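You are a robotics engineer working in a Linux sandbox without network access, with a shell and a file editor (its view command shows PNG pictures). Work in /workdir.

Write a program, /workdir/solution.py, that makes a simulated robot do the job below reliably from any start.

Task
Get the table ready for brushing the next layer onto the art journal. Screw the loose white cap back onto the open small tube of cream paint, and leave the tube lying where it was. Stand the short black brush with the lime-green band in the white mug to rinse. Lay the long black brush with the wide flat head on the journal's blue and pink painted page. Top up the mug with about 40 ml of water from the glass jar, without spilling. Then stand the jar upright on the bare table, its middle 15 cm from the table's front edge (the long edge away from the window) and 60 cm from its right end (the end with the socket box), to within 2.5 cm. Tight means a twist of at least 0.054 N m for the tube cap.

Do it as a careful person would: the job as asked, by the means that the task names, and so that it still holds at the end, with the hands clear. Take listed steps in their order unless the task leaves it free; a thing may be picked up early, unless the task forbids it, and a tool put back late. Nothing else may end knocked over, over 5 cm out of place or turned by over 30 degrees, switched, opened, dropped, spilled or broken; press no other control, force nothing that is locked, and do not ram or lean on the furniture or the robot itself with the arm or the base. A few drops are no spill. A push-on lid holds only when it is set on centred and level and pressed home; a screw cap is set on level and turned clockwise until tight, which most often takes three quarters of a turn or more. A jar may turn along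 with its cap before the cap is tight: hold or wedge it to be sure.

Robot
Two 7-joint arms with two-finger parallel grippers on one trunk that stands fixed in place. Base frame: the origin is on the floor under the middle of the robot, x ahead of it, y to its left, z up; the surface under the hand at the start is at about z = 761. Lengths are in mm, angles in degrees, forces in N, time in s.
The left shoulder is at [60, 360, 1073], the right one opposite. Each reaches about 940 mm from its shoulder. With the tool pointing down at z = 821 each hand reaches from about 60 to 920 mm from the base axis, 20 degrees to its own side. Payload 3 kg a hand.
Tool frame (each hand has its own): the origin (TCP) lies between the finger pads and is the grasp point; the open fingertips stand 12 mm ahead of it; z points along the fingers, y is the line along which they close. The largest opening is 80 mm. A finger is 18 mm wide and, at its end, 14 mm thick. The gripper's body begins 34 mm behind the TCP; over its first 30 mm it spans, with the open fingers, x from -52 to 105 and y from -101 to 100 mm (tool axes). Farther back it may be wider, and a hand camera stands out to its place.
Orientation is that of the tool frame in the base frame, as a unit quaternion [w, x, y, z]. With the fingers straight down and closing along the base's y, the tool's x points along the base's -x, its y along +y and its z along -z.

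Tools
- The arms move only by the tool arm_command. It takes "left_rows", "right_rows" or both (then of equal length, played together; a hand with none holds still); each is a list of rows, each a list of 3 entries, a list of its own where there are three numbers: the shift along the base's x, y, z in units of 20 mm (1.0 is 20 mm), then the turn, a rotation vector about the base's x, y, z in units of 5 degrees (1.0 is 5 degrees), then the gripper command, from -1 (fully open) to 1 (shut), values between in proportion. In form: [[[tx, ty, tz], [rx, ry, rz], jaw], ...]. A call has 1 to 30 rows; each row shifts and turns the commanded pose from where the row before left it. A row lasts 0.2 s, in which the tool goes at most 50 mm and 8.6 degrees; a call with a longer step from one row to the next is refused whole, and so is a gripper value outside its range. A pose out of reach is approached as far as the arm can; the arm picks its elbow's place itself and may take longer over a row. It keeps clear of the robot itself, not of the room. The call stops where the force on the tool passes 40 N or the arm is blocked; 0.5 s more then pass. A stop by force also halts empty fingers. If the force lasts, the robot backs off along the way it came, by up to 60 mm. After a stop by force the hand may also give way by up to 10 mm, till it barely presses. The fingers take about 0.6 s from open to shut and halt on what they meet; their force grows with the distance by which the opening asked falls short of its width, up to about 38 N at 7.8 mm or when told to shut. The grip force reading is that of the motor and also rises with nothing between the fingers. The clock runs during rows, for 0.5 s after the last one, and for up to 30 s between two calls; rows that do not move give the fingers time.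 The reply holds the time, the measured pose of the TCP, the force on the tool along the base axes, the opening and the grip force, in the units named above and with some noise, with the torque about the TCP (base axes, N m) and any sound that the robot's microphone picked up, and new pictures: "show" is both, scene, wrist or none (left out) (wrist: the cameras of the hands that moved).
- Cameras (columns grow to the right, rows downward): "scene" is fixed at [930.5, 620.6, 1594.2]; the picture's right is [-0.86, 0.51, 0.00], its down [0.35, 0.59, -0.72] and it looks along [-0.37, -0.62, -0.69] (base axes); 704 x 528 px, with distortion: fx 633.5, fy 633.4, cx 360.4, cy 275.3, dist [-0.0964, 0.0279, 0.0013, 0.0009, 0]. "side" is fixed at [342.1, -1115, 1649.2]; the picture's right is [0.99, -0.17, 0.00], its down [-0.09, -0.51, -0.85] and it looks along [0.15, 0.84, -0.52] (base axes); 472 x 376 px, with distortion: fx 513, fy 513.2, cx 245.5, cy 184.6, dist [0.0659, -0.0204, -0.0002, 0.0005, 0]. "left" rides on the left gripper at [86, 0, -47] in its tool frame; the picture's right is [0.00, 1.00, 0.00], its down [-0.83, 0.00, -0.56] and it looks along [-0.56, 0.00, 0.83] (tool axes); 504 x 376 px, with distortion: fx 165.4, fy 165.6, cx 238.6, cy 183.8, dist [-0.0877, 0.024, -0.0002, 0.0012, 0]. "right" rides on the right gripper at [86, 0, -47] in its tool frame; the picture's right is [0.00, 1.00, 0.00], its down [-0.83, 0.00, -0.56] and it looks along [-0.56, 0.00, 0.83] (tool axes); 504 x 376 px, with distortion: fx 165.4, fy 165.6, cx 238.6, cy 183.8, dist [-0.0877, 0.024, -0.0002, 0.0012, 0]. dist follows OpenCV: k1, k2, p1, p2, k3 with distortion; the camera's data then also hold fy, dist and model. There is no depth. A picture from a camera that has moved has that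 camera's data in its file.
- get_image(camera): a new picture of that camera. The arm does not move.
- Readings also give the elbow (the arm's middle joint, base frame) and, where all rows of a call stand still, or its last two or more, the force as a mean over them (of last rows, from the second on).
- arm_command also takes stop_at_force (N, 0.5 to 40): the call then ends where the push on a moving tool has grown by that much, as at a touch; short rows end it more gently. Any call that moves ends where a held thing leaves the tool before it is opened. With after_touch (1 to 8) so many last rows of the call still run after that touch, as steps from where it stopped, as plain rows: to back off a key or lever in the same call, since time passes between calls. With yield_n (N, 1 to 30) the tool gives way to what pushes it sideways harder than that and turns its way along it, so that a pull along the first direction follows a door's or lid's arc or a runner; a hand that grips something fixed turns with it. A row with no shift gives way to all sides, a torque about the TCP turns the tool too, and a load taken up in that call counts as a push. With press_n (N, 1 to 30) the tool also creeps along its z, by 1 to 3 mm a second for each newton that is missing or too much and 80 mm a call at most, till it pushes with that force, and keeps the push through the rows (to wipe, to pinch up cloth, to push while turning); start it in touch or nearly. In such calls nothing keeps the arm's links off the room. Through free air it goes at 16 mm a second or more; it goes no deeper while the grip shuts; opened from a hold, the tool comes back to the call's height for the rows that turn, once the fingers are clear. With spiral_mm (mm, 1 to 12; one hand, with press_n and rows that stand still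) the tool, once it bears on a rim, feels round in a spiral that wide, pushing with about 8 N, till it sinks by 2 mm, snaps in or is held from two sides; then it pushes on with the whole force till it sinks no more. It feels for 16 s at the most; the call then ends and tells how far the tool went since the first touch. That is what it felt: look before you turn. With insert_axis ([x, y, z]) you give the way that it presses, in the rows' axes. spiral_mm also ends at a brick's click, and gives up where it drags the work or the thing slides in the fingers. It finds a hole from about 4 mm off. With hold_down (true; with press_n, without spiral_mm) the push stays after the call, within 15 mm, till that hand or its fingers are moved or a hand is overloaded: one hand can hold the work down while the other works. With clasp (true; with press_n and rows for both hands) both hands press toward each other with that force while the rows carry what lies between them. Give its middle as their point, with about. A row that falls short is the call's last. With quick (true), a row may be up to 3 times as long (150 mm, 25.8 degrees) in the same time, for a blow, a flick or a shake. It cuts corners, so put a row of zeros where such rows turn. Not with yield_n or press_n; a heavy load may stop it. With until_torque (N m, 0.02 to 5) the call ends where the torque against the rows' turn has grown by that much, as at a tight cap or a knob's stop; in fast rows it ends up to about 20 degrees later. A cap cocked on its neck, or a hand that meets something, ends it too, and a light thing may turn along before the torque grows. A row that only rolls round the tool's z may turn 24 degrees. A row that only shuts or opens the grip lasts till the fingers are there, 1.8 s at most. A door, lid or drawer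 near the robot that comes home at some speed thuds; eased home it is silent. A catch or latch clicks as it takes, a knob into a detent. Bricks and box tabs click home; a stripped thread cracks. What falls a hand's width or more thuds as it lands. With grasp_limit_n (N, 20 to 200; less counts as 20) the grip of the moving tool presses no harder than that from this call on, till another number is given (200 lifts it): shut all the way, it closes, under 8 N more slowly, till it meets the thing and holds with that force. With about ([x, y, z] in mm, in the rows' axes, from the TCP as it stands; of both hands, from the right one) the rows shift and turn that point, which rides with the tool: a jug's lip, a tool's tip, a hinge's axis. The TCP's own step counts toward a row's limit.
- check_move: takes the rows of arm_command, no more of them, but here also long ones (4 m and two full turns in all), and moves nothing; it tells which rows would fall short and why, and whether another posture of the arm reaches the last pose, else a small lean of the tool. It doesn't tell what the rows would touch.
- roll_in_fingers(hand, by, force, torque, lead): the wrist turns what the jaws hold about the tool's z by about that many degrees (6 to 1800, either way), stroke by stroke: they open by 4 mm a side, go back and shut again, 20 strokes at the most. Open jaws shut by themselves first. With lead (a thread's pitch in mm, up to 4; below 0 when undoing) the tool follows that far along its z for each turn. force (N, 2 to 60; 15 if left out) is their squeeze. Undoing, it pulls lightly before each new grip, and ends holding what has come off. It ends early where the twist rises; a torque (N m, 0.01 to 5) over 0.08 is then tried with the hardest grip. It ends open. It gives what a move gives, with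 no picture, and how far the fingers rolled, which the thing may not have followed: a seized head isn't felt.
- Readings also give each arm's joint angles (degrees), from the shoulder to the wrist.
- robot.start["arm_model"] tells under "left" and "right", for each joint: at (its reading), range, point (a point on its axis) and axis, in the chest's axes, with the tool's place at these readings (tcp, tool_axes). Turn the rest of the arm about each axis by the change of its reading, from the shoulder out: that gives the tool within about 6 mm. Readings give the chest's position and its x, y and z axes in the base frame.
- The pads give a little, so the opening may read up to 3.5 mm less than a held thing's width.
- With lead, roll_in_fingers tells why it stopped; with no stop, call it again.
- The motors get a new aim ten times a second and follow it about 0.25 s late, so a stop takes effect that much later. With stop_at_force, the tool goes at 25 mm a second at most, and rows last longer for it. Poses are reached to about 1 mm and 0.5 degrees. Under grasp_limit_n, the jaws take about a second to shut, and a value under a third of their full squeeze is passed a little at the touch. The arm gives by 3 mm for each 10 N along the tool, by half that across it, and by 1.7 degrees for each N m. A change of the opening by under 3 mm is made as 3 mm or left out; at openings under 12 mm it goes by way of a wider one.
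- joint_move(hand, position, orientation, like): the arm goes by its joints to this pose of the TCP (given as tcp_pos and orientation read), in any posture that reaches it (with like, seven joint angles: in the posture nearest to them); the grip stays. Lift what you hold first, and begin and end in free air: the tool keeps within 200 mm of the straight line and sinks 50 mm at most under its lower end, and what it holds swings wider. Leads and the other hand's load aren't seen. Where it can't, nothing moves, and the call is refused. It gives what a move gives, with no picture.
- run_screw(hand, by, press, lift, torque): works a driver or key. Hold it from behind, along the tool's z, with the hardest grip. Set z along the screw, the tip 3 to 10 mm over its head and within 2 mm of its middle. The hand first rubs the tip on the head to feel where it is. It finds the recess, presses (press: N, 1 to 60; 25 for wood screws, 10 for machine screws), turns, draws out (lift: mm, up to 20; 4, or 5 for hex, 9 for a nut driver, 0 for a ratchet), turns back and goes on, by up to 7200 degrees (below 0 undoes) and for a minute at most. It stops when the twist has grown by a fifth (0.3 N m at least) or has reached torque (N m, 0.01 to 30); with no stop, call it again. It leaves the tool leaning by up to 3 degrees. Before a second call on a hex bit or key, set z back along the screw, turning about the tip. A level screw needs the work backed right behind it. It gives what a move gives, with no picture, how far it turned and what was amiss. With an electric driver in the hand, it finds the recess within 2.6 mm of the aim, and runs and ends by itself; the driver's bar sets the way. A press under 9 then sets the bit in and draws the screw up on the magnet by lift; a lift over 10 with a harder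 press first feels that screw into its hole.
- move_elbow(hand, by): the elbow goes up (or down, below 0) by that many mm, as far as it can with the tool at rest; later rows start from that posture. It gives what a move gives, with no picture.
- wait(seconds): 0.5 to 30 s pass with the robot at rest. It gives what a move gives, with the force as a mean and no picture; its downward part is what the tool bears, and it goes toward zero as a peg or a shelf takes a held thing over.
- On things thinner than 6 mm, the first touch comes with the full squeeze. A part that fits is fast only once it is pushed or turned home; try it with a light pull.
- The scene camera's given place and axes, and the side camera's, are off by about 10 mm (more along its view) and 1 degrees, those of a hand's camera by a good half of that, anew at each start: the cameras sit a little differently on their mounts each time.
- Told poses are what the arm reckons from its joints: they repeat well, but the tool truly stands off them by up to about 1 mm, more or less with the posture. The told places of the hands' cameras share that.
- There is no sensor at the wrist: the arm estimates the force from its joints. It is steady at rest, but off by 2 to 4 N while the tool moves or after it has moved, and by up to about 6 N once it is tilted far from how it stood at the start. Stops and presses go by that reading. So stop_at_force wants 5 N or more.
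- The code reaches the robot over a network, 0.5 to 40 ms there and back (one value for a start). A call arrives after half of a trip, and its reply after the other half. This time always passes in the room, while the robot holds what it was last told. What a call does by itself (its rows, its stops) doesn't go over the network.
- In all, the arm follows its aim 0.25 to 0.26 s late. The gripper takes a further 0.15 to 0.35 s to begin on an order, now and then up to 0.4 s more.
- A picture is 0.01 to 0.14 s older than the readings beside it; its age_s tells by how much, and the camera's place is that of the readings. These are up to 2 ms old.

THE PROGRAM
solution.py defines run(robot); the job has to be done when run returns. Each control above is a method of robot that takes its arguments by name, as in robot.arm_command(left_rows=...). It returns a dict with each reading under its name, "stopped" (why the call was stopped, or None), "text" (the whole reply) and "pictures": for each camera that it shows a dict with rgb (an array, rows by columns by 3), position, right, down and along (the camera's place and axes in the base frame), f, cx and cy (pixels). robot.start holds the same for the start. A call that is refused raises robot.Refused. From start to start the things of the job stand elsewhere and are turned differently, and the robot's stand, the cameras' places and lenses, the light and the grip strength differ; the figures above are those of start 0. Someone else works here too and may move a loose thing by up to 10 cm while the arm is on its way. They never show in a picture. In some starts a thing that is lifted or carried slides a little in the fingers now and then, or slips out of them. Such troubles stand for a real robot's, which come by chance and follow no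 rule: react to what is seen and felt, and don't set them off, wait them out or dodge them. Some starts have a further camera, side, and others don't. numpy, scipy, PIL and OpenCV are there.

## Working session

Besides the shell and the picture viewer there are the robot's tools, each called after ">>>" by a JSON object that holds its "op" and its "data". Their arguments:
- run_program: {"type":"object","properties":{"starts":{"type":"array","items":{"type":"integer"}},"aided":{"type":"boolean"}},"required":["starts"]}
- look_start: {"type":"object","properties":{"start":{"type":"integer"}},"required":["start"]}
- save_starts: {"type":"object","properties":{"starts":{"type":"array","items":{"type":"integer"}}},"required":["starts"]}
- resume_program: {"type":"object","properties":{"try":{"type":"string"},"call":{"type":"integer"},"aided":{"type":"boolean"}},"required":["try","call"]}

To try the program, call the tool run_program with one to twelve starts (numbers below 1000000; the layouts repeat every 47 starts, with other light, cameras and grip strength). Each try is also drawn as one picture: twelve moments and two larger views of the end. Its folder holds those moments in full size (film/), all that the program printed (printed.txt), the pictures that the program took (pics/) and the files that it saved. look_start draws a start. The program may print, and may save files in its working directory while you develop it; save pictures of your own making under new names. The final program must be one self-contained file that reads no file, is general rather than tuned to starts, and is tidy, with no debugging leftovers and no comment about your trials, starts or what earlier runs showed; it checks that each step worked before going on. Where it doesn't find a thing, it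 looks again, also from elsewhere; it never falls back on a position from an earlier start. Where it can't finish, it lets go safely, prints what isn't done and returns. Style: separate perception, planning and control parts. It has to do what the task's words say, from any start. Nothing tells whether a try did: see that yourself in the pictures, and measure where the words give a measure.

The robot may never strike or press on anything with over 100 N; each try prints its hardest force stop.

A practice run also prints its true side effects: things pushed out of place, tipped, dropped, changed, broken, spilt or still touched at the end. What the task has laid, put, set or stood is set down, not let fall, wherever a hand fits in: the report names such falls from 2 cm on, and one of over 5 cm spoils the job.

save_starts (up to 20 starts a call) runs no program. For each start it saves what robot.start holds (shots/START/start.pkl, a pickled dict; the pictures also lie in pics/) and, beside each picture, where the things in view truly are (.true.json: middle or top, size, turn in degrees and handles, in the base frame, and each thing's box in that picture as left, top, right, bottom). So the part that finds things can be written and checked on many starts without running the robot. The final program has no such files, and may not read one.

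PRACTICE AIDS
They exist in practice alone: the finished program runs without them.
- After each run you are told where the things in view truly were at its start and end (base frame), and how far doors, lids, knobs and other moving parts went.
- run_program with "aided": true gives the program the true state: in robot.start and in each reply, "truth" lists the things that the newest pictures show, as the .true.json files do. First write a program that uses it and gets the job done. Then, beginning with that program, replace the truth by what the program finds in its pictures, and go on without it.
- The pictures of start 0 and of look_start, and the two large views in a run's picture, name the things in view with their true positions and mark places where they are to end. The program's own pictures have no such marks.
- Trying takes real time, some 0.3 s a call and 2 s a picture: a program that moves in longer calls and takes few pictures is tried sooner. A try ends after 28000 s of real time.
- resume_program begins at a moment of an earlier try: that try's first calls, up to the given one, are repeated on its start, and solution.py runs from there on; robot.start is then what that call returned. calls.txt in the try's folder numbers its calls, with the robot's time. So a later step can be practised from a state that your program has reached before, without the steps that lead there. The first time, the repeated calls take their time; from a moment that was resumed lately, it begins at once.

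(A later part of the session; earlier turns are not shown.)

>>> {"op": "run_program", "data": {"starts": [46,154,155,156,158,159,160,161,162,163,164,165]}}

```text
start 46: the program ran to its end; ended at 2573 s after 1474 calls; force stops 0; side effects: cream tube was pushed out of place; picture: runs/059_start46/film.png
truly, at the start (base frame, mm): small cream paint tube middle [430.0, 130.0, 772.0], turned -90.0 degrees; lime-banded brush middle [638.0, -21.0, 766.0], turned 1.0 degrees; rinsing mug middle [833.0, -45.0, 810.0], turned -100.0 degrees; wide flat brush middle [734.0, -248.0, 767.0], turned -171.0 degrees; art journal middle [667.0, 72.0, 766.0], turned -89.0 degrees; water jar middle [936.0, -184.0, 825.0], turned -93.0 degrees; table front top [345.0, 50.0, 760.0], turned -90.0 degrees; wide flat brush bristles middle [621.0, -266.0, 766.0], turned to 0.1 degrees (shut -45.0, open 45.0); cream paint dab middle [589.0, -112.0, 765.0], slid to -0.0 (shut 0.0, open 1.0); pink grid ruler middle [524.0, 179.0, 762.0], turned -91.0 degrees; peach paint dab middle [615.0, -118.0, 765.0], slid to -0.0 (shut 0.0, open 1.0); pink paint dab middle [636.0, -121.0, 765.0], slid to -0.0 (shut 0.0, open 1.0); ribbon offcut middle [573.0, 321.0, 762.0], its own corners [[555.0, 338.0, 762.0], [579.0, 299.0, 762.0], [591.0, 305.0, 762.0], [568.0, 343.0, 762.0]], 100% lying open; red paint dab middle [663.0, -121.0, 765.0], slid to -0.0 (shut 0.0, open 1.0); clip lever middle [670.0, 151.0, 777.0], turned to -1.5 degrees (shut -31.0, open 30.0); paint palette middle [659.0, -106.0, 762.0], turned -92.0 degrees
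truly, at the end (base frame, mm): small cream paint tube middle [440.0, 78.0, 781.0], turned 101.0 degrees; lime-banded brush middle [638.0, -21.0, 766.0], turned 1.0 degrees; rinsing mug middle [833.0, -45.0, 810.0], turned -100.0 degrees; wide flat brush middle [734.0, -248.0, 767.0], turned -171.0 degrees; art journal middle [667.0, 72.0, 766.0], turned -89.0 degrees; water jar middle [936.0, -184.0, 825.0], turned -93.0 degrees; table front top [345.0, 50.0, 760.0], turned -90.0 degrees; white canvas board middle [560.0, 579.0, 761.0], turned -89.0 degrees
truly, parts that move: wide flat brush bristles turns from -45 (shut) to 45 (open) degrees: 0.1 at the start, 0.1 to 0.1 on the way, 0.1 at the end; cream paint dab slides from 0 (shut) to 1 (open) mm: -0 at the start, -0 to -0 on the way, -0 at the end; peach paint dab slides from 0 (shut) to 1 (open) mm: -0 at the start, -0 to -0 on the way, -0 at the end; pink paint dab slides from 0 (shut) to 1 (open) mm: -0 at the start, -0 to -0 on the way, -0 at the end; red paint dab slides from 0 (shut) to 1 (open) mm: -0 at the start, -0 to -0 on the way, -0 at the end; clip lever turns from -31 (shut) to 30 (open) degrees: -1.5 at the start, -1.5 to -1.5 on the way, -1.5 at the end; painted page turns from 0 (shut) to 180 (open) degrees: -0 at the start, -0 to -0 on the way, -0 at the end; lime-banded brush bristles turns from -45 (shut) to 45 (open) degrees: 0.1 at the start, 0.1 to 0.1 on the way, 0.1 at the end
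trouble: the tube slipped out of the fingers
trouble: the tube slipped out of the fingers
trouble: the fingers closed to 0 mm on the tube
trouble: the fingers closed to 0 mm on the tube
trouble: the fingers closed to 0 mm on the tube
trouble: the fingers closed to 0 mm on the tube
trouble: the fingers closed to 0 mm on the tube
trouble: the fingers closed to 0 mm on the tube
trouble: the fingers closed to 0 mm on the tube
trouble: the fingers closed to 0 mm on the tube
trouble: the fingers closed to 0 mm on the tube
trouble: the fingers closed to 0 mm on the tube
trouble: the fingers closed to 0 mm on the tube
trouble: the fingers closed to 0 mm on the tube
trouble: the fingers closed to 0 mm on the tube
trouble: the fingers closed to 0 mm on the tube
not done: screw the cap onto the tube; stand the short brush in the mug; lay the long brush on the page; top up the mug and stand the jar in its place

start 154: the program ran to its end; ended at 636 s after 344 calls; force stops 0; side effects: none; picture: runs/059_start154/film.png
truly, at the start (base frame, mm): small cream paint tube middle [480.0, 180.0, 772.0], turned -90.0 degrees; lime-banded brush middle [688.0, 29.0, 766.0], turned 1.0 degrees; rinsing mug middle [869.0, -47.0, 810.0], turned 155.0 degrees; wide flat brush middle [647.0, -141.0, 767.0], turned 0.0 degrees; art journal middle [717.0, 122.0, 766.0], turned -89.0 degrees; water jar middle [884.0, -241.0, 825.0], turned 115.0 degrees; table front top [395.0, 100.0, 760.0], turned -90.0 degrees; pink grid ruler middle [574.0, 229.0, 762.0], turned -91.0 degrees; clip lever middle [720.0, 201.0, 777.0], turned to -1.5 degrees (shut -31.0, open 30.0); bulldog clip middle [719.0, 210.0, 769.0], turned -89.0 degrees; ribbon offcut middle [623.0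, 371.0, 762.0], its own corners [[605.0, 388.0, 762.0], [629.0, 349.0, 762.0], [641.0, 354.0, 762.0], [618.0, 393.0, 762.0]], 100% lying open; painted page middle [717.0, 122.0, 771.0], turned to -0.0 degrees (shut 0.0, open 180.0); large pink paint tube middle [732.0, 287.0, 774.0], turned -82.0 degrees; large peach paint tube middle [736.0, 340.0, 774.0], turned -90.0 degrees; tube cap middle [450.0, 40.0, 769.0], turned -90.0 degrees; tube cap middle [793.0, 258.0, 779.0], turned 100.0 degrees
truly, at the end (base frame, mm): small cream paint tube middle [478.0, 179.0, 772.0], turned -91.0 degrees; lime-banded brush middle [882.0, -10.0, 843.0], turned -94.0 degrees; rinsing mug middle [869.0, -47.0, 810.0], turned 155.0 degrees; wide flat brush middle [706.0, 124.0, 777.0], turned 24.0 degrees; art journal middle [717.0, 122.0, 766.0], turned -89.0 degrees; water jar middle [421.0, -149.0, 824.0], turned -164.0 degrees; table front top [395.0, 100.0, 760.0], turned -90.0 degrees; white canvas board middle [612.0, 630.0, 761.0], turned -87.0 degrees
truly, parts that move: clip lever turns from -31 (shut) to 30 (open) degrees: -1.5 at the start, -31 to -1.4 on the way, -1.5 at the end; painted page turns from 0 (shut) to 180 (open) degrees: -0 at the start, -0 to -0 on the way, -0 at the end; cream paint dab slides from 0 (shut) to 1 (open) mm: -0 at the start, -0 to -0 on the way, -0 at the end; peach paint dab slides from 0 (shut) to 1 (open) mm: -0 at the start, -0 to -0 on the way, -0 at the end; pink paint dab slides from 0 (shut) to 1 (open) mm: -0 at the start, -0 to -0 on the way, -0 at the end; lime-banded brush bristles turns from -45 (shut) to 45 (open) degrees: 0.1 at the start, -3.1 to 0.1 on the way, -0.4 at the end; red paint dab slides from 0 (shut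) to 1 (open) mm: -0 at the start, -0 to -0 on the way, -0 at the end; wide flat brush bristles turns from -45 (shut) to 45 (open) degrees: 0.1 at the start, -2.4 to 0.1 on the way, 0.1 at the end
all done

start 155: the program ran to its end; ended at 635 s after 332 calls; force stops 0; side effects: none; picture: runs/059_start155/film.png
truly, at the start (base frame, mm): small cream paint tube middle [430.0, 180.0, 772.0], turned -90.0 degrees; lime-banded brush middle [638.0, 29.0, 766.0], turned 1.0 degrees; rinsing mug middle [877.0, 26.0, 810.0], turned 163.0 degrees; wide flat brush middle [645.0, -196.0, 767.0], turned 10.0 degrees; art journal middle [667.0, 122.0, 766.0], turned -89.0 degrees; water jar middle [854.0, -111.0, 825.0], turned -113.0 degrees; table front top [345.0, 100.0, 760.0], turned -90.0 degrees; pink grid ruler middle [524.0, 229.0, 762.0], turned -91.0 degrees; clip lever middle [670.0, 201.0, 777.0], turned to -1.5 degrees (shut -31.0, open 30.0); bulldog clip middle [669.0, 210.0, 769.0], turned -89.0 degrees; painted page middle [667.0, 122.0, 771.0], turned to -0.0 degrees (shut 0.0, open 180.0); large pink paint tube middle [682.0, 287.0, 774.0], turned -82.0 degrees; ribbon offcut middle [573.0, 371.0, 762.0], its own corners [[555.0, 388.0, 762.0], [579.0, 349.0, 762.0], [591.0, 355.0, 762.0], [568.0, 393.0, 762.0]], 100% lying open
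truly, at the end (base frame, mm): small cream paint tube middle [430.0, 179.0, 772.0], turned -91.0 degrees; lime-banded brush middle [894.0, 61.0, 843.0], turned -124.0 degrees; rinsing mug middle [877.0, 26.0, 810.0], turned 163.0 degrees; wide flat brush middle [659.0, 119.0, 777.0], turned 29.0 degrees; art journal middle [667.0, 122.0, 766.0], turned -89.0 degrees; water jar middle [371.0, -149.0, 824.0], turned -156.0 degrees; table front top [345.0, 100.0, 760.0], turned -90.0 degrees; white canvas board middle [562.0, 630.0, 761.0], turned -87.0 degrees; ribbon offcut middle [573.0, 371.0, 762.0], its own corners [[555.0, 388.0, 762.0], [579.0, 349.0, 762.0], [591.0, 355.0, 762.0], [568.0, 393.0, 762.0]], 100% lying open
truly, parts that move: clip lever turns from -31 (shut) to 30 (open) degrees: -1.5 at the start, -31 to -1.5 on the way, -31 at the end; painted page turns from 0 (shut) to 180 (open) degrees: -0 at the start, -0 to -0 on the way, -0 at the end; cream paint dab slides from 0 (shut) to 1 (open) mm: -0 at the start, -0 to -0 on the way, -0 at the end; lime-banded brush bristles turns from -45 (shut) to 45 (open) degrees: 0.1 at the start, -0.4 to 0.1 on the way, -0.4 at the end; peach paint dab slides from 0 (shut) to 1 (open) mm: -0 at the start, -0 to -0 on the way, -0 at the end; pink paint dab slides from 0 (shut) to 1 (open) mm: -0 at the start, -0 to -0 on the way, -0 at the end; red paint dab slides from 0 (shut) to 1 (open) mm: -0 at the start, -0 to -0 on the way, -0 at the end; heat tool switch slides from 0 (shut) to 12 (open) mm: 0 at the start, 0 to 0 on the way, 0 at the end
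trouble: the long brush is no longer where it was
all done

start 156: the program ran to its end; ended at 904 s after 487 calls; force stops 0; side effects: none; picture: runs/059_start156/film.png
truly, at the start (base frame, mm): small cream paint tube middle [430.0, 180.0, 772.0], turned -90.0 degrees; lime-banded brush middle [638.0, 29.0, 766.0], turned 1.0 degrees; rinsing mug middle [833.0, 5.0, 810.0], turned -100.0 degrees; wide flat brush middle [674.0, -224.0, 767.0], turned 171.0 degrees; art journal middle [667.0, 122.0, 766.0], turned -89.0 degrees; water jar middle [935.0, -212.0, 825.0], turned -135.0 degrees; table front top [345.0, 100.0, 760.0], turned -90.0 degrees; pink grid ruler middle [524.0, 229.0, 762.0], turned -91.0 degrees; clip lever middle [670.0, 201.0, 777.0], turned to -1.5 degrees (shut -31.0, open 30.0); bulldog clip middle [669.0, 210.0, 769.0], turned -89.0 degrees; painted page middle [667.0, 122.0, 771.0], turned to -0.0 degrees (shut 0.0, open 180.0); ribbon offcut middle [573.0, 371.0, 762.0], its own corners [[555.0, 388.0, 762.0], [579.0, 349.0, 762.0], [591.0, 355.0, 762.0], [568.0, 393.0, 762.0]], 100% lying open; large pink paint tube middle [682.0, 287.0, 774.0], turned -82.0 degrees; tube cap middle [400.0, 40.0, 769.0], turned -90.0 degrees; wide flat brush bristles middle [561.0, -206.0, 766.0], turned to 0.1 degrees (shut -45.0, open 45.0); large peach paint tube middle [686.0, 340.0, 774.0], turned -90.0 degrees
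truly, at the end (base frame, mm): small cream paint tube middle [430.0, 178.0, 772.0], turned -89.0 degrees; lime-banded brush middle [835.0, 18.0, 843.0], turned -154.0 degrees; rinsing mug middle [833.0, 5.0, 810.0], turned -100.0 degrees; wide flat brush middle [659.0, 122.0, 777.0], turned 26.0 degrees; art journal middle [667.0, 122.0, 766.0], turned -89.0 degrees; water jar middle [372.0, -148.0, 824.0], turned 175.0 degrees; table front top [345.0, 100.0, 760.0], turned -90.0 degrees; white canvas board middle [562.0, 630.0, 761.0], turned -87.0 degrees; ribbon offcut middle [573.0, 371.0, 762.0], its own corners [[555.0, 388.0, 762.0], [579.0, 349.0, 762.0], [591.0, 355.0, 762.0], [568.0, 393.0, 762.0]], 100% lying open
truly, parts that move: clip lever turns from -31 (shut) to 30 (open) degrees: -1.5 at the start, -31 to -1.5 on the way, -1.5 at the end; painted page turns from 0 (shut) to 180 (open) degrees: -0 at the start, -0 to -0 on the way, -0 at the end; wide flat brush bristles turns from -45 (shut) to 45 (open) degrees: 0.1 at the start, -2.9 to 0.1 on the way, 0.1 at the end; cream paint dab slides from 0 (shut) to 1 (open) mm: -0 at the start, -0 to -0 on the way, -0 at the end; lime-banded brush bristles turns from -45 (shut) to 45 (open) degrees: 0.1 at the start, -0.4 to 0.1 on the way, -0.4 at the end; peach paint dab slides from 0 (shut) to 1 (open) mm: -0 at the start, -0 to -0 on the way, -0 at the end; pink paint dab slides from 0 (shut) to 1 (open) mm: -0 at the start, -0 to -0 on the way, -0 at the end; red paint dab slides from 0 (shut) to 1 (open) mm: -0 at the start, -0 to -0 on the way, -0 at the end
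trouble: the tube slipped out of the fingers
trouble: the short brush has swung in the fingers
all done

start 158: the program ran to its end; ended at 997 s after 553 calls; force stops 1, the hardest at 40 N; side effects: none; picture: runs/059_start158/film.png
truly, at the start (base frame, mm): small cream paint tube middle [430.0, 130.0, 772.0], turned -90.0 degrees; lime-banded brush middle [573.0, -274.0, 766.0], turned 29.0 degrees; rinsing mug middle [833.0, -45.0, 810.0], turned -100.0 degrees; wide flat brush middle [858.0, -232.0, 767.0], turned 179.0 degrees; art journal middle [667.0, 72.0, 766.0], turned -89.0 degrees; water jar middle [865.0, -161.0, 825.0], turned 1.0 degrees; table front top [345.0, 50.0, 760.0], turned -90.0 degrees; clip lever middle [670.0, 151.0, 777.0], turned to -1.5 degrees (shut -31.0, open 30.0); pink grid ruler middle [524.0, 179.0, 762.0], turned -91.0 degrees; bulldog clip middle [669.0, 160.0, 769.0], turned -89.0 degrees; painted page middle [667.0, 73.0, 771.0], turned to -0.0 degrees (shut 0.0, open 180.0); large pink paint tube middle [682.0, 237.0, 774.0], turned -82.0 degrees; heat tool switch middle [736.0, -421.0, 816.0], slid to 0.0 (shut 0.0, open 12.0); tube cap middle [743.0, 208.0, 779.0], turned 100.0 degrees; lime-banded brush bristles middle [649.0, -232.0, 765.0], turned to 0.1 degrees (shut -45.0, open 45.0); large peach paint tube middle [686.0, 290.0, 774.0], turned -90.0 degrees
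truly, at the end (base frame, mm): small cream paint tube middle [426.0, 129.0, 772.0], turned -90.0 degrees; lime-banded brush middle [803.0, -24.0, 843.0], turned -57.0 degrees; rinsing mug middle [833.0, -45.0, 810.0], turned -100.0 degrees; wide flat brush middle [669.0, 72.0, 777.0], turned -152.0 degrees; art journal middle [667.0, 72.0, 766.0], turned -89.0 degrees; water jar middle [371.0, -199.0, 824.0], turned 90.0 degrees; table front top [345.0, 50.0, 760.0], turned -90.0 degrees; white canvas board middle [562.0, 580.0, 761.0], turned -87.0 degrees
truly, parts that move: clip lever turns from -31 (shut) to 30 (open) degrees: -1.5 at the start, -31 to -1.5 on the way, -31 at the end; painted page turns from 0 (shut) to 180 (open) degrees: -0 at the start, -0 to -0 on the way, -0 at the end; heat tool switch slides from 0 (shut) to 12 (open) mm: 0 at the start, 0 to 0 on the way, 0 at the end; lime-banded brush bristles turns from -45 (shut) to 45 (open) degrees: 0.1 at the start, -0.5 to 0.1 on the way, -0.4 at the end; cream paint dab slides from 0 (shut) to 1 (open) mm: -0 at the start, -0 to -0 on the way, -0 at the end; peach paint dab slides from 0 (shut) to 1 (open) mm: -0 at the start, -0 to -0 on the way, -0 at the end; pink paint dab slides from 0 (shut) to 1 (open) mm: -0 at the start, -0 to -0 on the way, -0 at the end; red paint dab slides from 0 (shut) to 1 (open) mm: -0 at the start, -0 to -0 on the way, -0 at the end
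trouble: the cap slipped out of the fingers
trouble: the tube slipped out of the fingers
trouble: the cap slipped out of the fingers
trouble: the short brush slipped out of the fingers
all done

start 159: the program ran to its end; ended at 508 s after 277 calls; force stops 0; side effects: wide brush doesn't lie flat; picture: runs/059_start159/film.png
truly, at the start (base frame, mm): small cream paint tube middle [480.0, 80.0, 772.0], turned -90.0 degrees; lime-banded brush middle [662.0, -235.0, 766.0], turned -10.0 degrees; rinsing mug middle [883.0, -95.0, 810.0], turned -100.0 degrees; wide flat brush middle [876.0, -301.0, 767.0], turned -170.0 degrees; art journal middle [717.0, 22.0, 766.0], turned -89.0 degrees; water jar middle [867.0, -190.0, 825.0], turned -112.0 degrees; table front top [395.0, 0.0, 760.0], turned -90.0 degrees; pink grid ruler middle [574.0, 129.0, 762.0], turned -91.0 degrees; clip lever middle [720.0, 101.0, 777.0], turned to -1.5 degrees (shut -31.0, open 30.0); ribbon offcut middle [623.0, 271.0, 762.0], its own corners [[605.0, 288.0, 762.0], [628.0, 250.0, 762.0], [641.0, 255.0, 762.0], [618.0, 293.0, 762.0]], 100% lying open; large pink paint tube middle [732.0, 187.0, 774.0], turned -82.0 degrees; bulldog clip middle [719.0, 110.0, 769.0], turned -89.0 degrees; large peach paint tube middle [736.0, 240.0, 774.0], turned -90.0 degrees; tube cap middle [793.0, 158.0, 779.0], turned 100.0 degrees; painted page middle [717.0, 23.0, 771.0], turned to -0.0 degrees (shut 0.0, open 180.0); nozzle cap middle [824.0, 201.0, 783.0], turned -82.0 degrees
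truly, at the end (base frame, mm): small cream paint tube middle [480.0, 79.0, 772.0], turned -90.0 degrees; lime-banded brush middle [867.0, -70.0, 843.0], turned -92.0 degrees; rinsing mug middle [883.0, -95.0, 810.0], turned -100.0 degrees; wide flat brush middle [707.0, 18.0, 777.0], turned 28.0 degrees; art journal middle [717.0, 23.0, 766.0], turned -88.0 degrees; water jar middle [418.0, -247.0, 824.0], turned -39.0 degrees; table front top [395.0, 0.0, 760.0], turned -90.0 degrees; white canvas board middle [612.0, 530.0, 761.0], turned -87.0 degrees
truly, parts that move: clip lever turns from -31 (shut) to 30 (open) degrees: -1.5 at the start, -31 to -1.2 on the way, -1.5 at the end; painted page turns from 0 (shut) to 180 (open) degrees: -0 at the start, -0 to -0 on the way, -0 at the end; cream paint dab slides from 0 (shut) to 1 (open) mm: -0 at the start, -0 to -0 on the way, -0 at the end; peach paint dab slides from 0 (shut) to 1 (open) mm: -0 at the start, -0 to -0 on the way, -0 at the end; pink paint dab slides from 0 (shut) to 1 (open) mm: -0 at the start, -0 to -0 on the way, -0 at the end; red paint dab slides from 0 (shut) to 1 (open) mm: -0 at the start, -0 to -0 on the way, -0 at the end; lime-banded brush bristles turns from -45 (shut) to 45 (open) degrees: 0.1 at the start, -0.4 to 0.1 on the way, -0.4 at the end; heat tool switch slides from 0 (shut) to 12 (open) mm: 0 at the start, 0 to 0 on the way, 0 at the end
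all done

start 160: the program ran to its end; ended at 640 s after 342 calls; force stops 0; side effects: wide brush doesn't lie flat; picture: runs/059_start160/film.png
truly, at the start (base frame, mm): small cream paint tube middle [430.0, 180.0, 772.0], turned -90.0 degrees; lime-banded brush middle [774.0, -193.0, 766.0], turned 108.0 degrees; rinsing mug middle [843.0, 35.0, 810.0], turned 0.0 degrees; wide flat brush middle [560.0, -164.0, 767.0], turned 22.0 degrees; art journal middle [667.0, 122.0, 766.0], turned -89.0 degrees; water jar middle [918.0, -114.0, 825.0], turned -7.0 degrees; table front top [345.0, 100.0, 760.0], turned -90.0 degrees; clip lever middle [670.0, 201.0, 777.0], turned to -1.5 degrees (shut -31.0, open 30.0); large pink paint tube middle [682.0, 287.0, 774.0], turned -82.0 degrees; bulldog clip middle [669.0, 210.0, 769.0], turned -89.0 degrees; tube cap middle [743.0, 258.0, 779.0], turned 100.0 degrees; nozzle cap middle [774.0, 300.0, 783.0], turned -82.0 degrees; large peach paint tube middle [686.0, 340.0, 774.0], turned -90.0 degrees; painted page middle [667.0, 122.0, 771.0], turned to -0.0 degrees (shut 0.0, open 180.0); nozzle cap middle [780.0, 340.0, 783.0], turned -90.0 degrees; pink grid ruler middle [524.0, 229.0, 762.0], turned -91.0 degrees
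truly, at the end (base frame, mm): small cream paint tube middle [430.0, 177.0, 772.0], turned -90.0 degrees; lime-banded brush middle [832.0, 35.0, 843.0], turned -63.0 degrees; rinsing mug middle [843.0, 35.0, 810.0], turned 0.0 degrees; wide flat brush middle [683.0, 124.0, 776.0], turned -153.0 degrees; art journal middle [667.0, 122.0, 766.0], turned -89.0 degrees; water jar middle [370.0, -150.0, 824.0], turned 77.0 degrees; table front top [345.0, 100.0, 760.0], turned -90.0 degrees; white canvas board middle [562.0, 630.0, 761.0], turned -87.0 degrees; ribbon offcut middle [573.0, 371.0, 762.0], its own corners [[555.0, 388.0, 762.0], [579.0, 349.0, 762.0], [591.0, 355.0, 762.0], [568.0, 393.0, 762.0]], 100% lying open
truly, parts that move: clip lever turns from -31 (shut) to 30 (open) degrees: -1.5 at the start, -31 to -1.5 on the way, -31 at the end; painted page turns from 0 (shut) to 180 (open) degrees: -0 at the start, -0 to -0 on the way, -0 at the end; cream paint dab slides from 0 (shut) to 1 (open) mm: -0 at the start, -0 to 1.1 on the way, -0 at the end; peach paint dab slides from 0 (shut) to 1 (open) mm: -0 at the start, -0 to 1.1 on the way, -0 at the end; pink paint dab slides from 0 (shut) to 1 (open) mm: -0 at the start, -0 to -0 on the way, -0 at the end; wide flat brush bristles turns from -45 (shut) to 45 (open) degrees: 0.1 at the start, -0.1 to 1.7 on the way, -0.1 at the end; red paint dab slides from 0 (shut) to 1 (open) mm: -0 at the start, -0 to -0 on the way, -0 at the end; heat tool switch slides from 0 (shut) to 12 (open) mm: 0 at the start, 0 to 0 on the way, 0 at the end
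trouble: the long brush slipped out of the fingers
all done

start 161: the program ran to its end; ended at 697 s after 369 calls; force stops 0; side effects: none; picture: runs/059_start161/film.png
truly, at the start (base frame, mm): small cream paint tube middle [430.0, 180.0, 772.0], turned -90.0 degrees; lime-banded brush middle [823.0, -186.0, 766.0], turned 168.0 degrees; rinsing mug middle [914.0, 40.0, 810.0], turned 93.0 degrees; wide flat brush middle [632.0, -200.0, 767.0], turned -53.0 degrees; art journal middle [667.0, 122.0, 766.0], turned -89.0 degrees; water jar middle [817.0, -90.0, 825.0], turned -112.0 degrees; table front top [345.0, 100.0, 760.0], turned -90.0 degrees; clip lever middle [670.0, 201.0, 777.0], turned to -1.5 degrees (shut -31.0, open 30.0); pink grid ruler middle [524.0, 229.0, 762.0], turned -91.0 degrees; bulldog clip middle [669.0, 210.0, 769.0], turned -89.0 degrees; large pink paint tube middle [682.0, 287.0, 774.0], turned -82.0 degrees; painted page middle [667.0, 123.0, 771.0], turned to -0.0 degrees (shut 0.0, open 180.0); tube cap middle [743.0, 258.0, 779.0], turned 100.0 degrees; large peach paint tube middle [686.0, 340.0, 774.0], turned -90.0 degrees; ribbon offcut middle [573.0, 371.0, 762.0], its own corners [[555.0, 388.0, 762.0], [578.0, 350.0, 762.0], [591.0, 355.0, 762.0], [568.0, 393.0, 762.0]], 100% lying open; nozzle cap middle [774.0, 301.0, 783.0], turned -82.0 degrees
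truly, at the end (base frame, mm): small cream paint tube middle [430.0, 179.0, 772.0], turned -91.0 degrees; lime-banded brush middle [943.0, 60.0, 843.0], turned -120.0 degrees; rinsing mug middle [914.0, 40.0, 810.0], turned 93.0 degrees; wide flat brush middle [677.0, 125.0, 777.0], turned -152.0 degrees; art journal middle [667.0, 122.0, 766.0], turned -89.0 degrees; water jar middle [372.0, -148.0, 824.0], turned -132.0 degrees; table front top [345.0, 100.0, 760.0], turned -90.0 degrees; white canvas board middle [562.0, 630.0, 761.0], turned -87.0 degrees; ribbon offcut middle [573.0, 371.0, 762.0], its own corners [[555.0, 388.0, 762.0], [578.0, 350.0, 762.0], [591.0, 355.0, 762.0], [568.0, 393.0, 762.0]], 100% lying open
truly, parts that move: clip lever turns from -31 (shut) to 30 (open) degrees: -1.5 at the start, -31 to -1.5 on the way, -31 at the end; painted page turns from 0 (shut) to 180 (open) degrees: -0 at the start, -0 to -0 on the way, -0 at the end; cream paint dab slides from 0 (shut) to 1 (open) mm: -0 at the start, -0 to -0 on the way, -0 at the end; peach paint dab slides from 0 (shut) to 1 (open) mm: -0 at the start, -0 to -0 on the way, -0 at the end; pink paint dab slides from 0 (shut) to 1 (open) mm: -0 at the start, -0 to -0 on the way, -0 at the end; red paint dab slides from 0 (shut) to 1 (open) mm: -0 at the start, -0 to -0 on the way, -0 at the end; wide flat brush bristles turns from -45 (shut) to 45 (open) degrees: 0.1 at the start, -1.1 to 0.1 on the way, 0.1 at the end; lime-banded brush bristles turns from -45 (shut) to 45 (open) degrees: 0.1 at the start, -0.1 to 0.4 on the way, 0.4 at the end
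trouble: the short brush slipped out of the fingers
all done

start 162: the program ran to its end; ended at 532 s after 274 calls; force stops 0; side effects: none; picture: runs/059_start162/film.png
truly, at the start (base frame, mm): small cream paint tube middle [430.0, 180.0, 772.0], turned -90.0 degrees; lime-banded brush middle [638.0, 29.0, 766.0], turned 1.0 degrees; rinsing mug middle [833.0, 5.0, 810.0], turned -100.0 degrees; wide flat brush middle [708.0, -253.0, 767.0], turned -2.0 degrees; art journal middle [667.0, 122.0, 766.0], turned -89.0 degrees; water jar middle [805.0, -147.0, 825.0], turned 10.0 degrees; table front top [345.0, 100.0, 760.0], turned -90.0 degrees; clip lever middle [670.0, 201.0, 777.0], turned to -1.5 degrees (shut -31.0, open 30.0); large pink paint tube middle [682.0, 287.0, 774.0], turned -82.0 degrees; bulldog clip middle [669.0, 210.0, 769.0], turned -89.0 degrees; tube cap middle [743.0, 258.0, 779.0], turned 100.0 degrees; large peach paint tube middle [686.0, 340.0, 774.0], turned -90.0 degrees; nozzle cap middle [774.0, 300.0, 783.0], turned -82.0 degrees; painted page middle [667.0, 122.0, 771.0], turned to -0.0 degrees (shut 0.0, open 180.0); pink grid ruler middle [524.0, 229.0, 762.0], turned -91.0 degrees; nozzle cap middle [780.0, 340.0, 783.0], turned -90.0 degrees
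truly, at the end (base frame, mm): small cream paint tube middle [430.0, 179.0, 772.0], turned -91.0 degrees; lime-banded brush middle [829.0, 26.0, 843.0], turned -122.0 degrees; rinsing mug middle [833.0, 5.0, 810.0], turned -100.0 degrees; wide flat brush middle [677.0, 126.0, 777.0], turned -152.0 degrees; art journal middle [667.0, 122.0, 766.0], turned -89.0 degrees; water jar middle [373.0, -146.0, 824.0], turned 9.0 degrees; table front top [345.0, 100.0, 760.0], turned -90.0 degrees; white canvas board middle [562.0, 630.0, 761.0], turned -87.0 degrees; ribbon offcut middle [573.0, 371.0, 762.0], its own corners [[555.0, 388.0, 762.0], [579.0, 349.0, 762.0], [591.0, 355.0, 762.0], [568.0, 393.0, 762.0]], 100% lying open
truly, parts that move: clip lever turns from -31 (shut) to 30 (open) degrees: -1.5 at the start, -31 to -1.5 on the way, -1.5 at the end; painted page turns from 0 (shut) to 180 (open) degrees: -0 at the start, -0 to -0 on the way, -0 at the end; cream paint dab slides from 0 (shut) to 1 (open) mm: -0 at the start, -0 to -0 on the way, -0 at the end; lime-banded brush bristles turns from -45 (shut) to 45 (open) degrees: 0.1 at the start, -0.5 to 0.1 on the way, -0.4 at the end; peach paint dab slides from 0 (shut) to 1 (open) mm: -0 at the start, -0 to -0 on the way, -0 at the end; pink paint dab slides from 0 (shut) to 1 (open) mm: -0 at the start, -0 to -0 on the way, -0 at the end; red paint dab slides from 0 (shut) to 1 (open) mm: -0 at the start, -0 to -0 on the way, -0 at the end; heat tool switch slides from 0 (shut) to 12 (open) mm: 0 at the start, 0 to 0 on the way, 0 at the end
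all done

start 163: the program ran to its end; ended at 530 s after 276 calls; force stops 0; side effects: none; picture: runs/059_start163/film.png
truly, at the start (base frame, mm): small cream paint tube middle [480.0, 180.0, 772.0], turned -90.0 degrees; lime-banded brush middle [688.0, 29.0, 766.0], turned 1.0 degrees; rinsing mug middle [883.0, 5.0, 810.0], turned -100.0 degrees; wide flat brush middle [602.0, -258.0, 767.0], turned 3.0 degrees; art journal middle [717.0, 122.0, 766.0], turned -89.0 degrees; water jar middle [869.0, -191.0, 825.0], turned -117.0 degrees; table front top [395.0, 100.0, 760.0], turned -90.0 degrees; clip lever middle [720.0, 201.0, 777.0], turned to -1.5 degrees (shut -31.0, open 30.0); large pink paint tube middle [732.0, 287.0, 774.0], turned -82.0 degrees; pink grid ruler middle [574.0, 229.0, 762.0], turned -91.0 degrees; bulldog clip middle [719.0, 210.0, 769.0], turned -89.0 degrees; large peach paint tube middle [736.0, 340.0, 774.0], turned -90.0 degrees; ribbon offcut middle [623.0, 371.0, 762.0], its own corners [[605.0, 388.0, 762.0], [629.0, 349.0, 762.0], [641.0, 354.0, 762.0], [618.0, 393.0, 762.0]], 100% lying open; tube cap middle [793.0, 258.0, 779.0], turned 100.0 degrees; nozzle cap middle [824.0, 300.0, 783.0], turned -82.0 degrees; painted page middle [717.0, 122.0, 771.0], turned to -0.0 degrees (shut 0.0, open 180.0)
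truly, at the end (base frame, mm): small cream paint tube middle [479.0, 179.0, 772.0], turned -90.0 degrees; lime-banded brush middle [885.0, 18.0, 843.0], turned -153.0 degrees; rinsing mug middle [883.0, 5.0, 810.0], turned -100.0 degrees; wide flat brush middle [729.0, 122.0, 777.0], turned -155.0 degrees; art journal middle [717.0, 122.0, 766.0], turned -89.0 degrees; water jar middle [420.0, -146.0, 824.0], turned -44.0 degrees; table front top [395.0, 100.0, 760.0], turned -90.0 degrees; white canvas board middle [612.0, 630.0, 761.0], turned -87.0 degrees
truly, parts that move: clip lever turns from -31 (shut) to 30 (open) degrees: -1.5 at the start, -31 to -1.5 on the way, -31 at the end; painted page turns from 0 (shut) to 180 (open) degrees: -0 at the start, -0 to -0 on the way, -0 at the end; cream paint dab slides from 0 (shut) to 1 (open) mm: -0 at the start, -0 to -0 on the way, -0 at the end; peach paint dab slides from 0 (shut) to 1 (open) mm: -0 at the start, -0 to -0 on the way, -0 at the end; pink paint dab slides from 0 (shut) to 1 (open) mm: -0 at the start, -0 to -0 on the way, -0 at the end; lime-banded brush bristles turns from -45 (shut) to 45 (open) degrees: 0.1 at the start, -0.5 to 0.1 on the way, -0.4 at the end; wide flat brush bristles turns from -45 (shut) to 45 (open) degrees: 0.1 at the start, -1.2 to 0.1 on the way, 0.1 at the end; red paint dab slides from 0 (shut) to 1 (open) mm: -0 at the start, -0 to -0 on the way, -0 at the end
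all done

start 164: the program ran to its end; ended at 524 s after 277 calls; force stops 0; side effects: none; picture: runs/059_start164/film.png
truly, at the start (base frame, mm): small cream paint tube middle [430.0, 180.0, 772.0], turned -90.0 degrees; lime-banded brush middle [667.0, 20.0, 766.0], turned -3.0 degrees; rinsing mug middle [875.0, -94.0, 810.0], turned 121.0 degrees; wide flat brush middle [597.0, -141.0, 767.0], turned 0.0 degrees; art journal middle [667.0, 122.0, 766.0], turned -89.0 degrees; water jar middle [767.0, -226.0, 825.0], turned -109.0 degrees; table front top [345.0, 100.0, 760.0], turned -90.0 degrees; clip lever middle [670.0, 201.0, 777.0], turned to -1.5 degrees (shut -31.0, open 30.0); bulldog clip middle [669.0, 210.0, 769.0], turned -89.0 degrees; cream paint dab middle [589.0, -62.0, 765.0], slid to -0.0 (shut 0.0, open 1.0); large pink paint tube middle [682.0, 287.0, 774.0], turned -82.0 degrees; tube cap middle [743.0, 258.0, 779.0], turned 100.0 degrees; peach paint dab middle [615.0, -68.0, 765.0], slid to -0.0 (shut 0.0, open 1.0); painted page middle [667.0, 122.0, 771.0], turned to -0.0 degrees (shut 0.0, open 180.0); pink paint dab middle [636.0, -71.0, 765.0], slid to -0.0 (shut 0.0, open 1.0); nozzle cap middle [774.0, 300.0, 783.0], turned -82.0 degrees
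truly, at the end (base frame, mm): small cream paint tube middle [431.0, 178.0, 772.0], turned -90.0 degrees; lime-banded brush middle [890.0, -63.0, 843.0], turned -92.0 degrees; rinsing mug middle [875.0, -94.0, 810.0], turned 121.0 degrees; wide flat brush middle [659.0, 117.0, 777.0], turned 29.0 degrees; art journal middle [667.0, 122.0, 766.0], turned -89.0 degrees; water jar middle [368.0, -148.0, 824.0], turned -20.0 degrees; table front top [345.0, 100.0, 760.0], turned -90.0 degrees; white canvas board middle [562.0, 630.0, 761.0], turned -87.0 degrees; ribbon offcut middle [573.0, 371.0, 762.0], its own corners [[555.0, 388.0, 762.0], [579.0, 349.0, 762.0], [591.0, 355.0, 762.0], [568.0, 393.0, 762.0]], 100% lying open
truly, parts that move: clip lever turns from -31 (shut) to 30 (open) degrees: -1.5 at the start, -31 to -1.5 on the way, -31 at the end; cream paint dab slides from 0 (shut) to 1 (open) mm: -0 at the start, -0 to -0 on the way, -0 at the end; peach paint dab slides from 0 (shut) to 1 (open) mm: -0 at the start, -0 to -0 on the way, -0 at the end; painted page turns from 0 (shut) to 180 (open) degrees: -0 at the start, -0 to -0 on the way, -0 at the end; pink paint dab slides from 0 (shut) to 1 (open) mm: -0 at the start, -0 to -0 on the way, -0 at the end; lime-banded brush bristles turns from -45 (shut) to 45 (open) degrees: 0.1 at the start, -0.6 to 0.1 on the way, -0.4 at the end; red paint dab slides from 0 (shut) to 1 (open) mm: -0 at the start, -0 to -0 on the way, -0 at the end; wide flat brush bristles turns from -45 (shut) to 45 (open) degrees: 0.1 at the start, -1.5 to 0.1 on the way, 0.1 at the end
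all done

start 165: the program ran to its end; ended at 685 s after 367 calls; force stops 0; side effects: none; picture: runs/059_start165/film.png
truly, at the start (base frame, mm): small cream paint tube middle [480.0, 130.0, 772.0], turned -90.0 degrees; lime-banded brush middle [688.0, -21.0, 766.0], turned 1.0 degrees; rinsing mug middle [904.0, -30.0, 810.0], turned 26.0 degrees; wide flat brush middle [872.0, -253.0, 767.0], turned 173.0 degrees; art journal middle [717.0, 72.0, 766.0], turned -89.0 degrees; water jar middle [879.0, -167.0, 825.0], turned 172.0 degrees; table front top [395.0, 50.0, 760.0], turned -90.0 degrees; cream paint dab middle [639.0, -112.0, 765.0], slid to -0.0 (shut 0.0, open 1.0); peach paint dab middle [665.0, -118.0, 765.0], slid to -0.0 (shut 0.0, open 1.0); pink grid ruler middle [574.0, 179.0, 762.0], turned -91.0 degrees; pink paint dab middle [686.0, -121.0, 765.0], slid to -0.0 (shut 0.0, open 1.0); red paint dab middle [713.0, -121.0, 765.0], slid to -0.0 (shut 0.0, open 1.0); paint palette middle [709.0, -106.0, 762.0], turned -92.0 degrees; wide flat brush bristles middle [758.0, -239.0, 766.0], turned to 0.1 degrees (shut -45.0, open 45.0); clip lever middle [720.0, 151.0, 777.0], turned to -1.5 degrees (shut -31.0, open 30.0); bulldog clip middle [719.0, 160.0, 769.0], turned -89.0 degrees
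truly, at the end (base frame, mm): small cream paint tube middle [480.0, 129.0, 772.0], turned -90.0 degrees; lime-banded brush middle [889.0, -36.0, 845.0], turned -50.0 degrees; rinsing mug middle [904.0, -30.0, 810.0], turned 26.0 degrees; wide flat brush middle [729.0, 70.0, 777.0], turned -157.0 degrees; art journal middle [717.0, 72.0, 766.0], turned -89.0 degrees; water jar middle [422.0, -196.0, 824.0], turned -117.0 degrees; table front top [395.0, 50.0, 760.0], turned -90.0 degrees; white canvas board middle [612.0, 580.0, 761.0], turned -87.0 degrees
truly, parts that move: cream paint dab slides from 0 (shut) to 1 (open) mm: -0 at the start, -0 to -0 on the way, -0 at the end; peach paint dab slides from 0 (shut) to 1 (open) mm: -0 at the start, -0 to -0 on the way, -0 at the end; pink paint dab slides from 0 (shut) to 1 (open) mm: -0 at the start, -0 to -0 on the way, -0 at the end; red paint dab slides from 0 (shut) to 1 (open) mm: -0 at the start, -0 to -0 on the way, -0 at the end; wide flat brush bristles turns from -45 (shut) to 45 (open) degrees: 0.1 at the start, -0.9 to 0.1 on the way, 0.1 at the end; clip lever turns from -31 (shut) to 30 (open) degrees: -1.5 at the start, -31 to -1.4 on the way, -31 at the end; painted page turns from 0 (shut) to 180 (open) degrees: -0 at the start, -0 to -0 on the way, -0 at the end; lime-banded brush bristles turns from -45 (shut) to 45 (open) degrees: 0.1 at the start, -0.4 to 0.8 on the way, 0.4 at the end
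trouble: the fingers did not get hold of the short brush
all done
```

View /workdir/runs/059_start46/film.png

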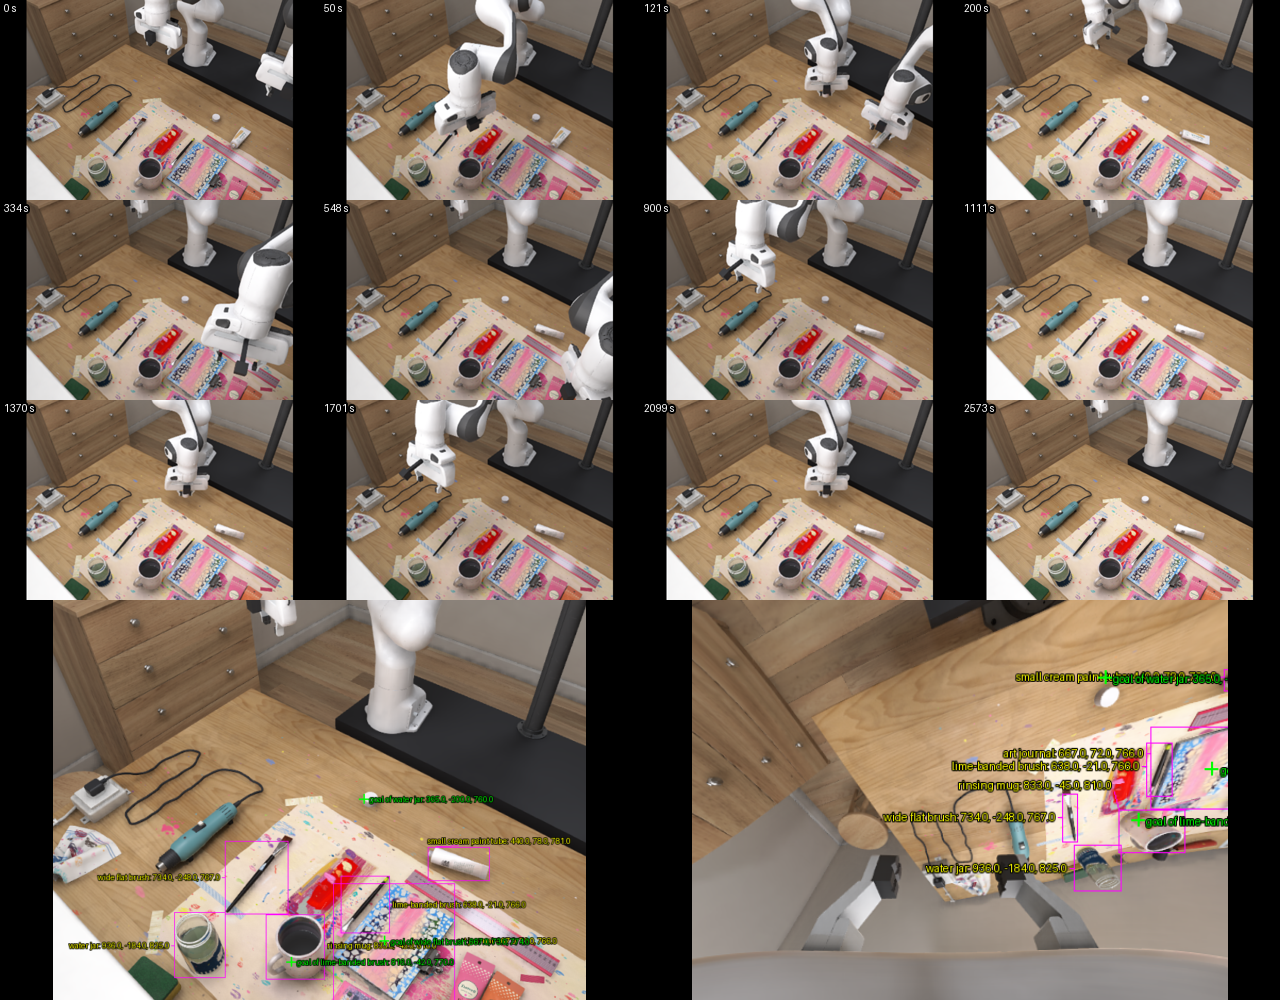

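```bash
cd /workdir && ls runs/059_start46 runs/059_start46/film; ls runs/059_start46/pics | head -80; sed -n 1,150p runs/059_start46/calls.txt | cut -c1-200
```

```text
runs/059_start46:
calls.txt
film
film.png
pics
printed.txt
solution.py

runs/059_start46/film:
00_0s.png
01_50s.png
02_121s.png
03_200s.png
04_334s.png
05_548s.png
06_900s.png
07_1111s.png
08_1370s.png
09_1701s.png
10_2099s.png
11_2573s.png
000_left.json
000_left.png
000_right.json
000_right.png
000_scene.json
000_scene.png
000_side.json
000_side.png
007_left.json
007_left.png
010_left.json
010_left.png
014_left.json
014_left.png
017_left.json
017_left.png
024_left.json
024_left.png
033_right.json
033_right.png
036_right.json
036_right.png
040_right.json
040_right.png
043_right.json
043_right.png
047_right.json
047_right.png
053_right.json
053_right.png
060_right.json
060_right.png
064_right.json
064_right.png
067_right.json
067_right.png
080_left.json
080_left.png
083_left.json
083_left.png
087_left.json
087_left.png
1001_left.json
1001_left.png
1006_left.json
1006_left.png
1013_right.json
1013_right.png
1016_right.json
1016_right.png
1019_right.json
1019_right.png
1022_right.json
1022_right.png
1025_right.json
1025_right.png
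1030_right.json
1030_right.png
1036_right.json
1036_right.png
1039_right.json
1039_right.png
1042_right.json
1042_right.png
1052_left.json
1052_left.png
1055_left.json
1055_left.png
1058_left.json
1058_left.png
1077_left.json
1077_left.png
1080_left.json
1080_left.png
1083_left.json
1083_left.png
1086_left.json
1086_left.png
1092_left.json
1092_left.png
1 1.9 s joint_move
2 3.3 s joint_move
3 4.4 s arm_command
4 5.3 s arm_command
5 6.3 s wait
6 6.3 s get_image
7 8.7 s arm_command
8 9.7 s wait
9 9.7 s get_image
10 11.8 s arm_command
11 12.8 s wait
12 12.9 s get_image
13 15.4 s arm_command
14 16.4 s wait
15 16.4 s get_image
16 17.6 s arm_command
17 22.9 s joint_move
18 24.4 s arm_command
19 25.4 s wait
20 25.4 s get_image
21 27.2 s arm_command
22 31.3 s joint_move
23 33.5 s joint_move
24 34.7 s arm_command
25 35.7 s arm_command
26 36.8 s wait
27 36.8 s get_image
28 39.9 s arm_command
29 40.9 s wait
30 41.0 s get_image
31 43.5 s arm_command
32 44.5 s wait
33 44.5 s get_image
34 47.3 s arm_command
35 48.3 s wait
36 48.3 s get_image
37 50.5 s arm_command
38 51.5 s wait
39 51.5 s get_image
40 53.2 s arm_command
41 56.9 s joint_move
42 58.4 s arm_command
43 59.5 s wait
44 59.5 s get_image
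45 85.2 s arm_command
46 91.3 s joint_move
47 92.8 s arm_command
48 93.8 s wait
49 93.9 s get_image
50 95.8 s arm_command
51 96.8 s wait
52 96.8 s get_image
53 98.4 s arm_command
54 99.4 s wait
55 99.4 s get_image
56 100.4 s arm_command
57 102.5 s arm_command
58 104.4 s arm_command
59 106.8 s arm_command
60 108.7 s arm_command
61 111.2 s arm_command
62 114.7 s joint_move
63 116.1 s arm_command
64 117.1 s wait
65 117.1 s get_image
66 118.9 s arm_command
67 119.9 s wait
68 119.9 s get_image
69 121.5 s arm_command
70 122.5 s wait
71 122.5 s get_image
72 123.8 s arm_command
73 126.3 s arm_command
74 128.2 s arm_command
75 130.8 s arm_command
76 132.9 s arm_command
77 139.8 s arm_command
78 141.8 s wait
79 143.5 s arm_command
80 145.7 s arm_command
81 148.2 s arm_command
82 149.7 s arm_command
83 150.4 s arm_command
84 153.2 s arm_command
85 157.7 s joint_move
86 159.8 s arm_command
87 163.0 s joint_move
88 164.9 s arm_command
89 165.8 s arm_command
90 166.9 s wait
91 166.9 s get_image
92 169.0 s arm_command
93 170.0 s wait
94 170.1 s get_image
95 172.2 s arm_command
96 173.2 s wait
97 173.2 s get_image
98 175.6 s arm_command
99 176.6 s wait
100 176.6 s get_image
101 177.9 s arm_command
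102 183.2 s joint_move
103 184.8 s arm_command
104 185.8 s wait
105 185.8 s get_image
106 187.6 s arm_command
107 191.7 s joint_move
108 194.1 s joint_move
109 195.4 s arm_command
110 196.3 s arm_command
111 197.3 s wait
112 197.4 s get_image
113 200.5 s arm_command
114 201.5 s wait
115 201.5 s get_image
116 204.1 s arm_command
117 205.1 s wait
118 205.1 s get_image
119 207.9 s arm_command
120 208.9 s wait
121 208.9 s get_image
122 210.8 s arm_command
123 211.8 s wait
124 211.9 s get_image
125 213.6 s arm_command
126 217.3 s joint_move
127 218.8 s arm_command
128 219.8 s wait
129 219.9 s get_image
130 238.6 s arm_command
131 244.3 s joint_move
132 246.4 s arm_command
133 247.5 s wait
134 247.5 s get_image
135 249.7 s arm_command
136 250.7 s wait
137 250.7 s get_image
138 252.3 s arm_command
139 253.3 s wait
140 253.3 s get_image
141 254.2 s arm_command
142 256.6 s arm_command
143 258.3 s arm_command
144 260.6 s arm_command
145 262.6 s arm_command
146 264.3 s arm_command
147 267.6 s joint_move
148 269.3 s arm_command
149 270.4 s wait
150 270.4 s get_image
```

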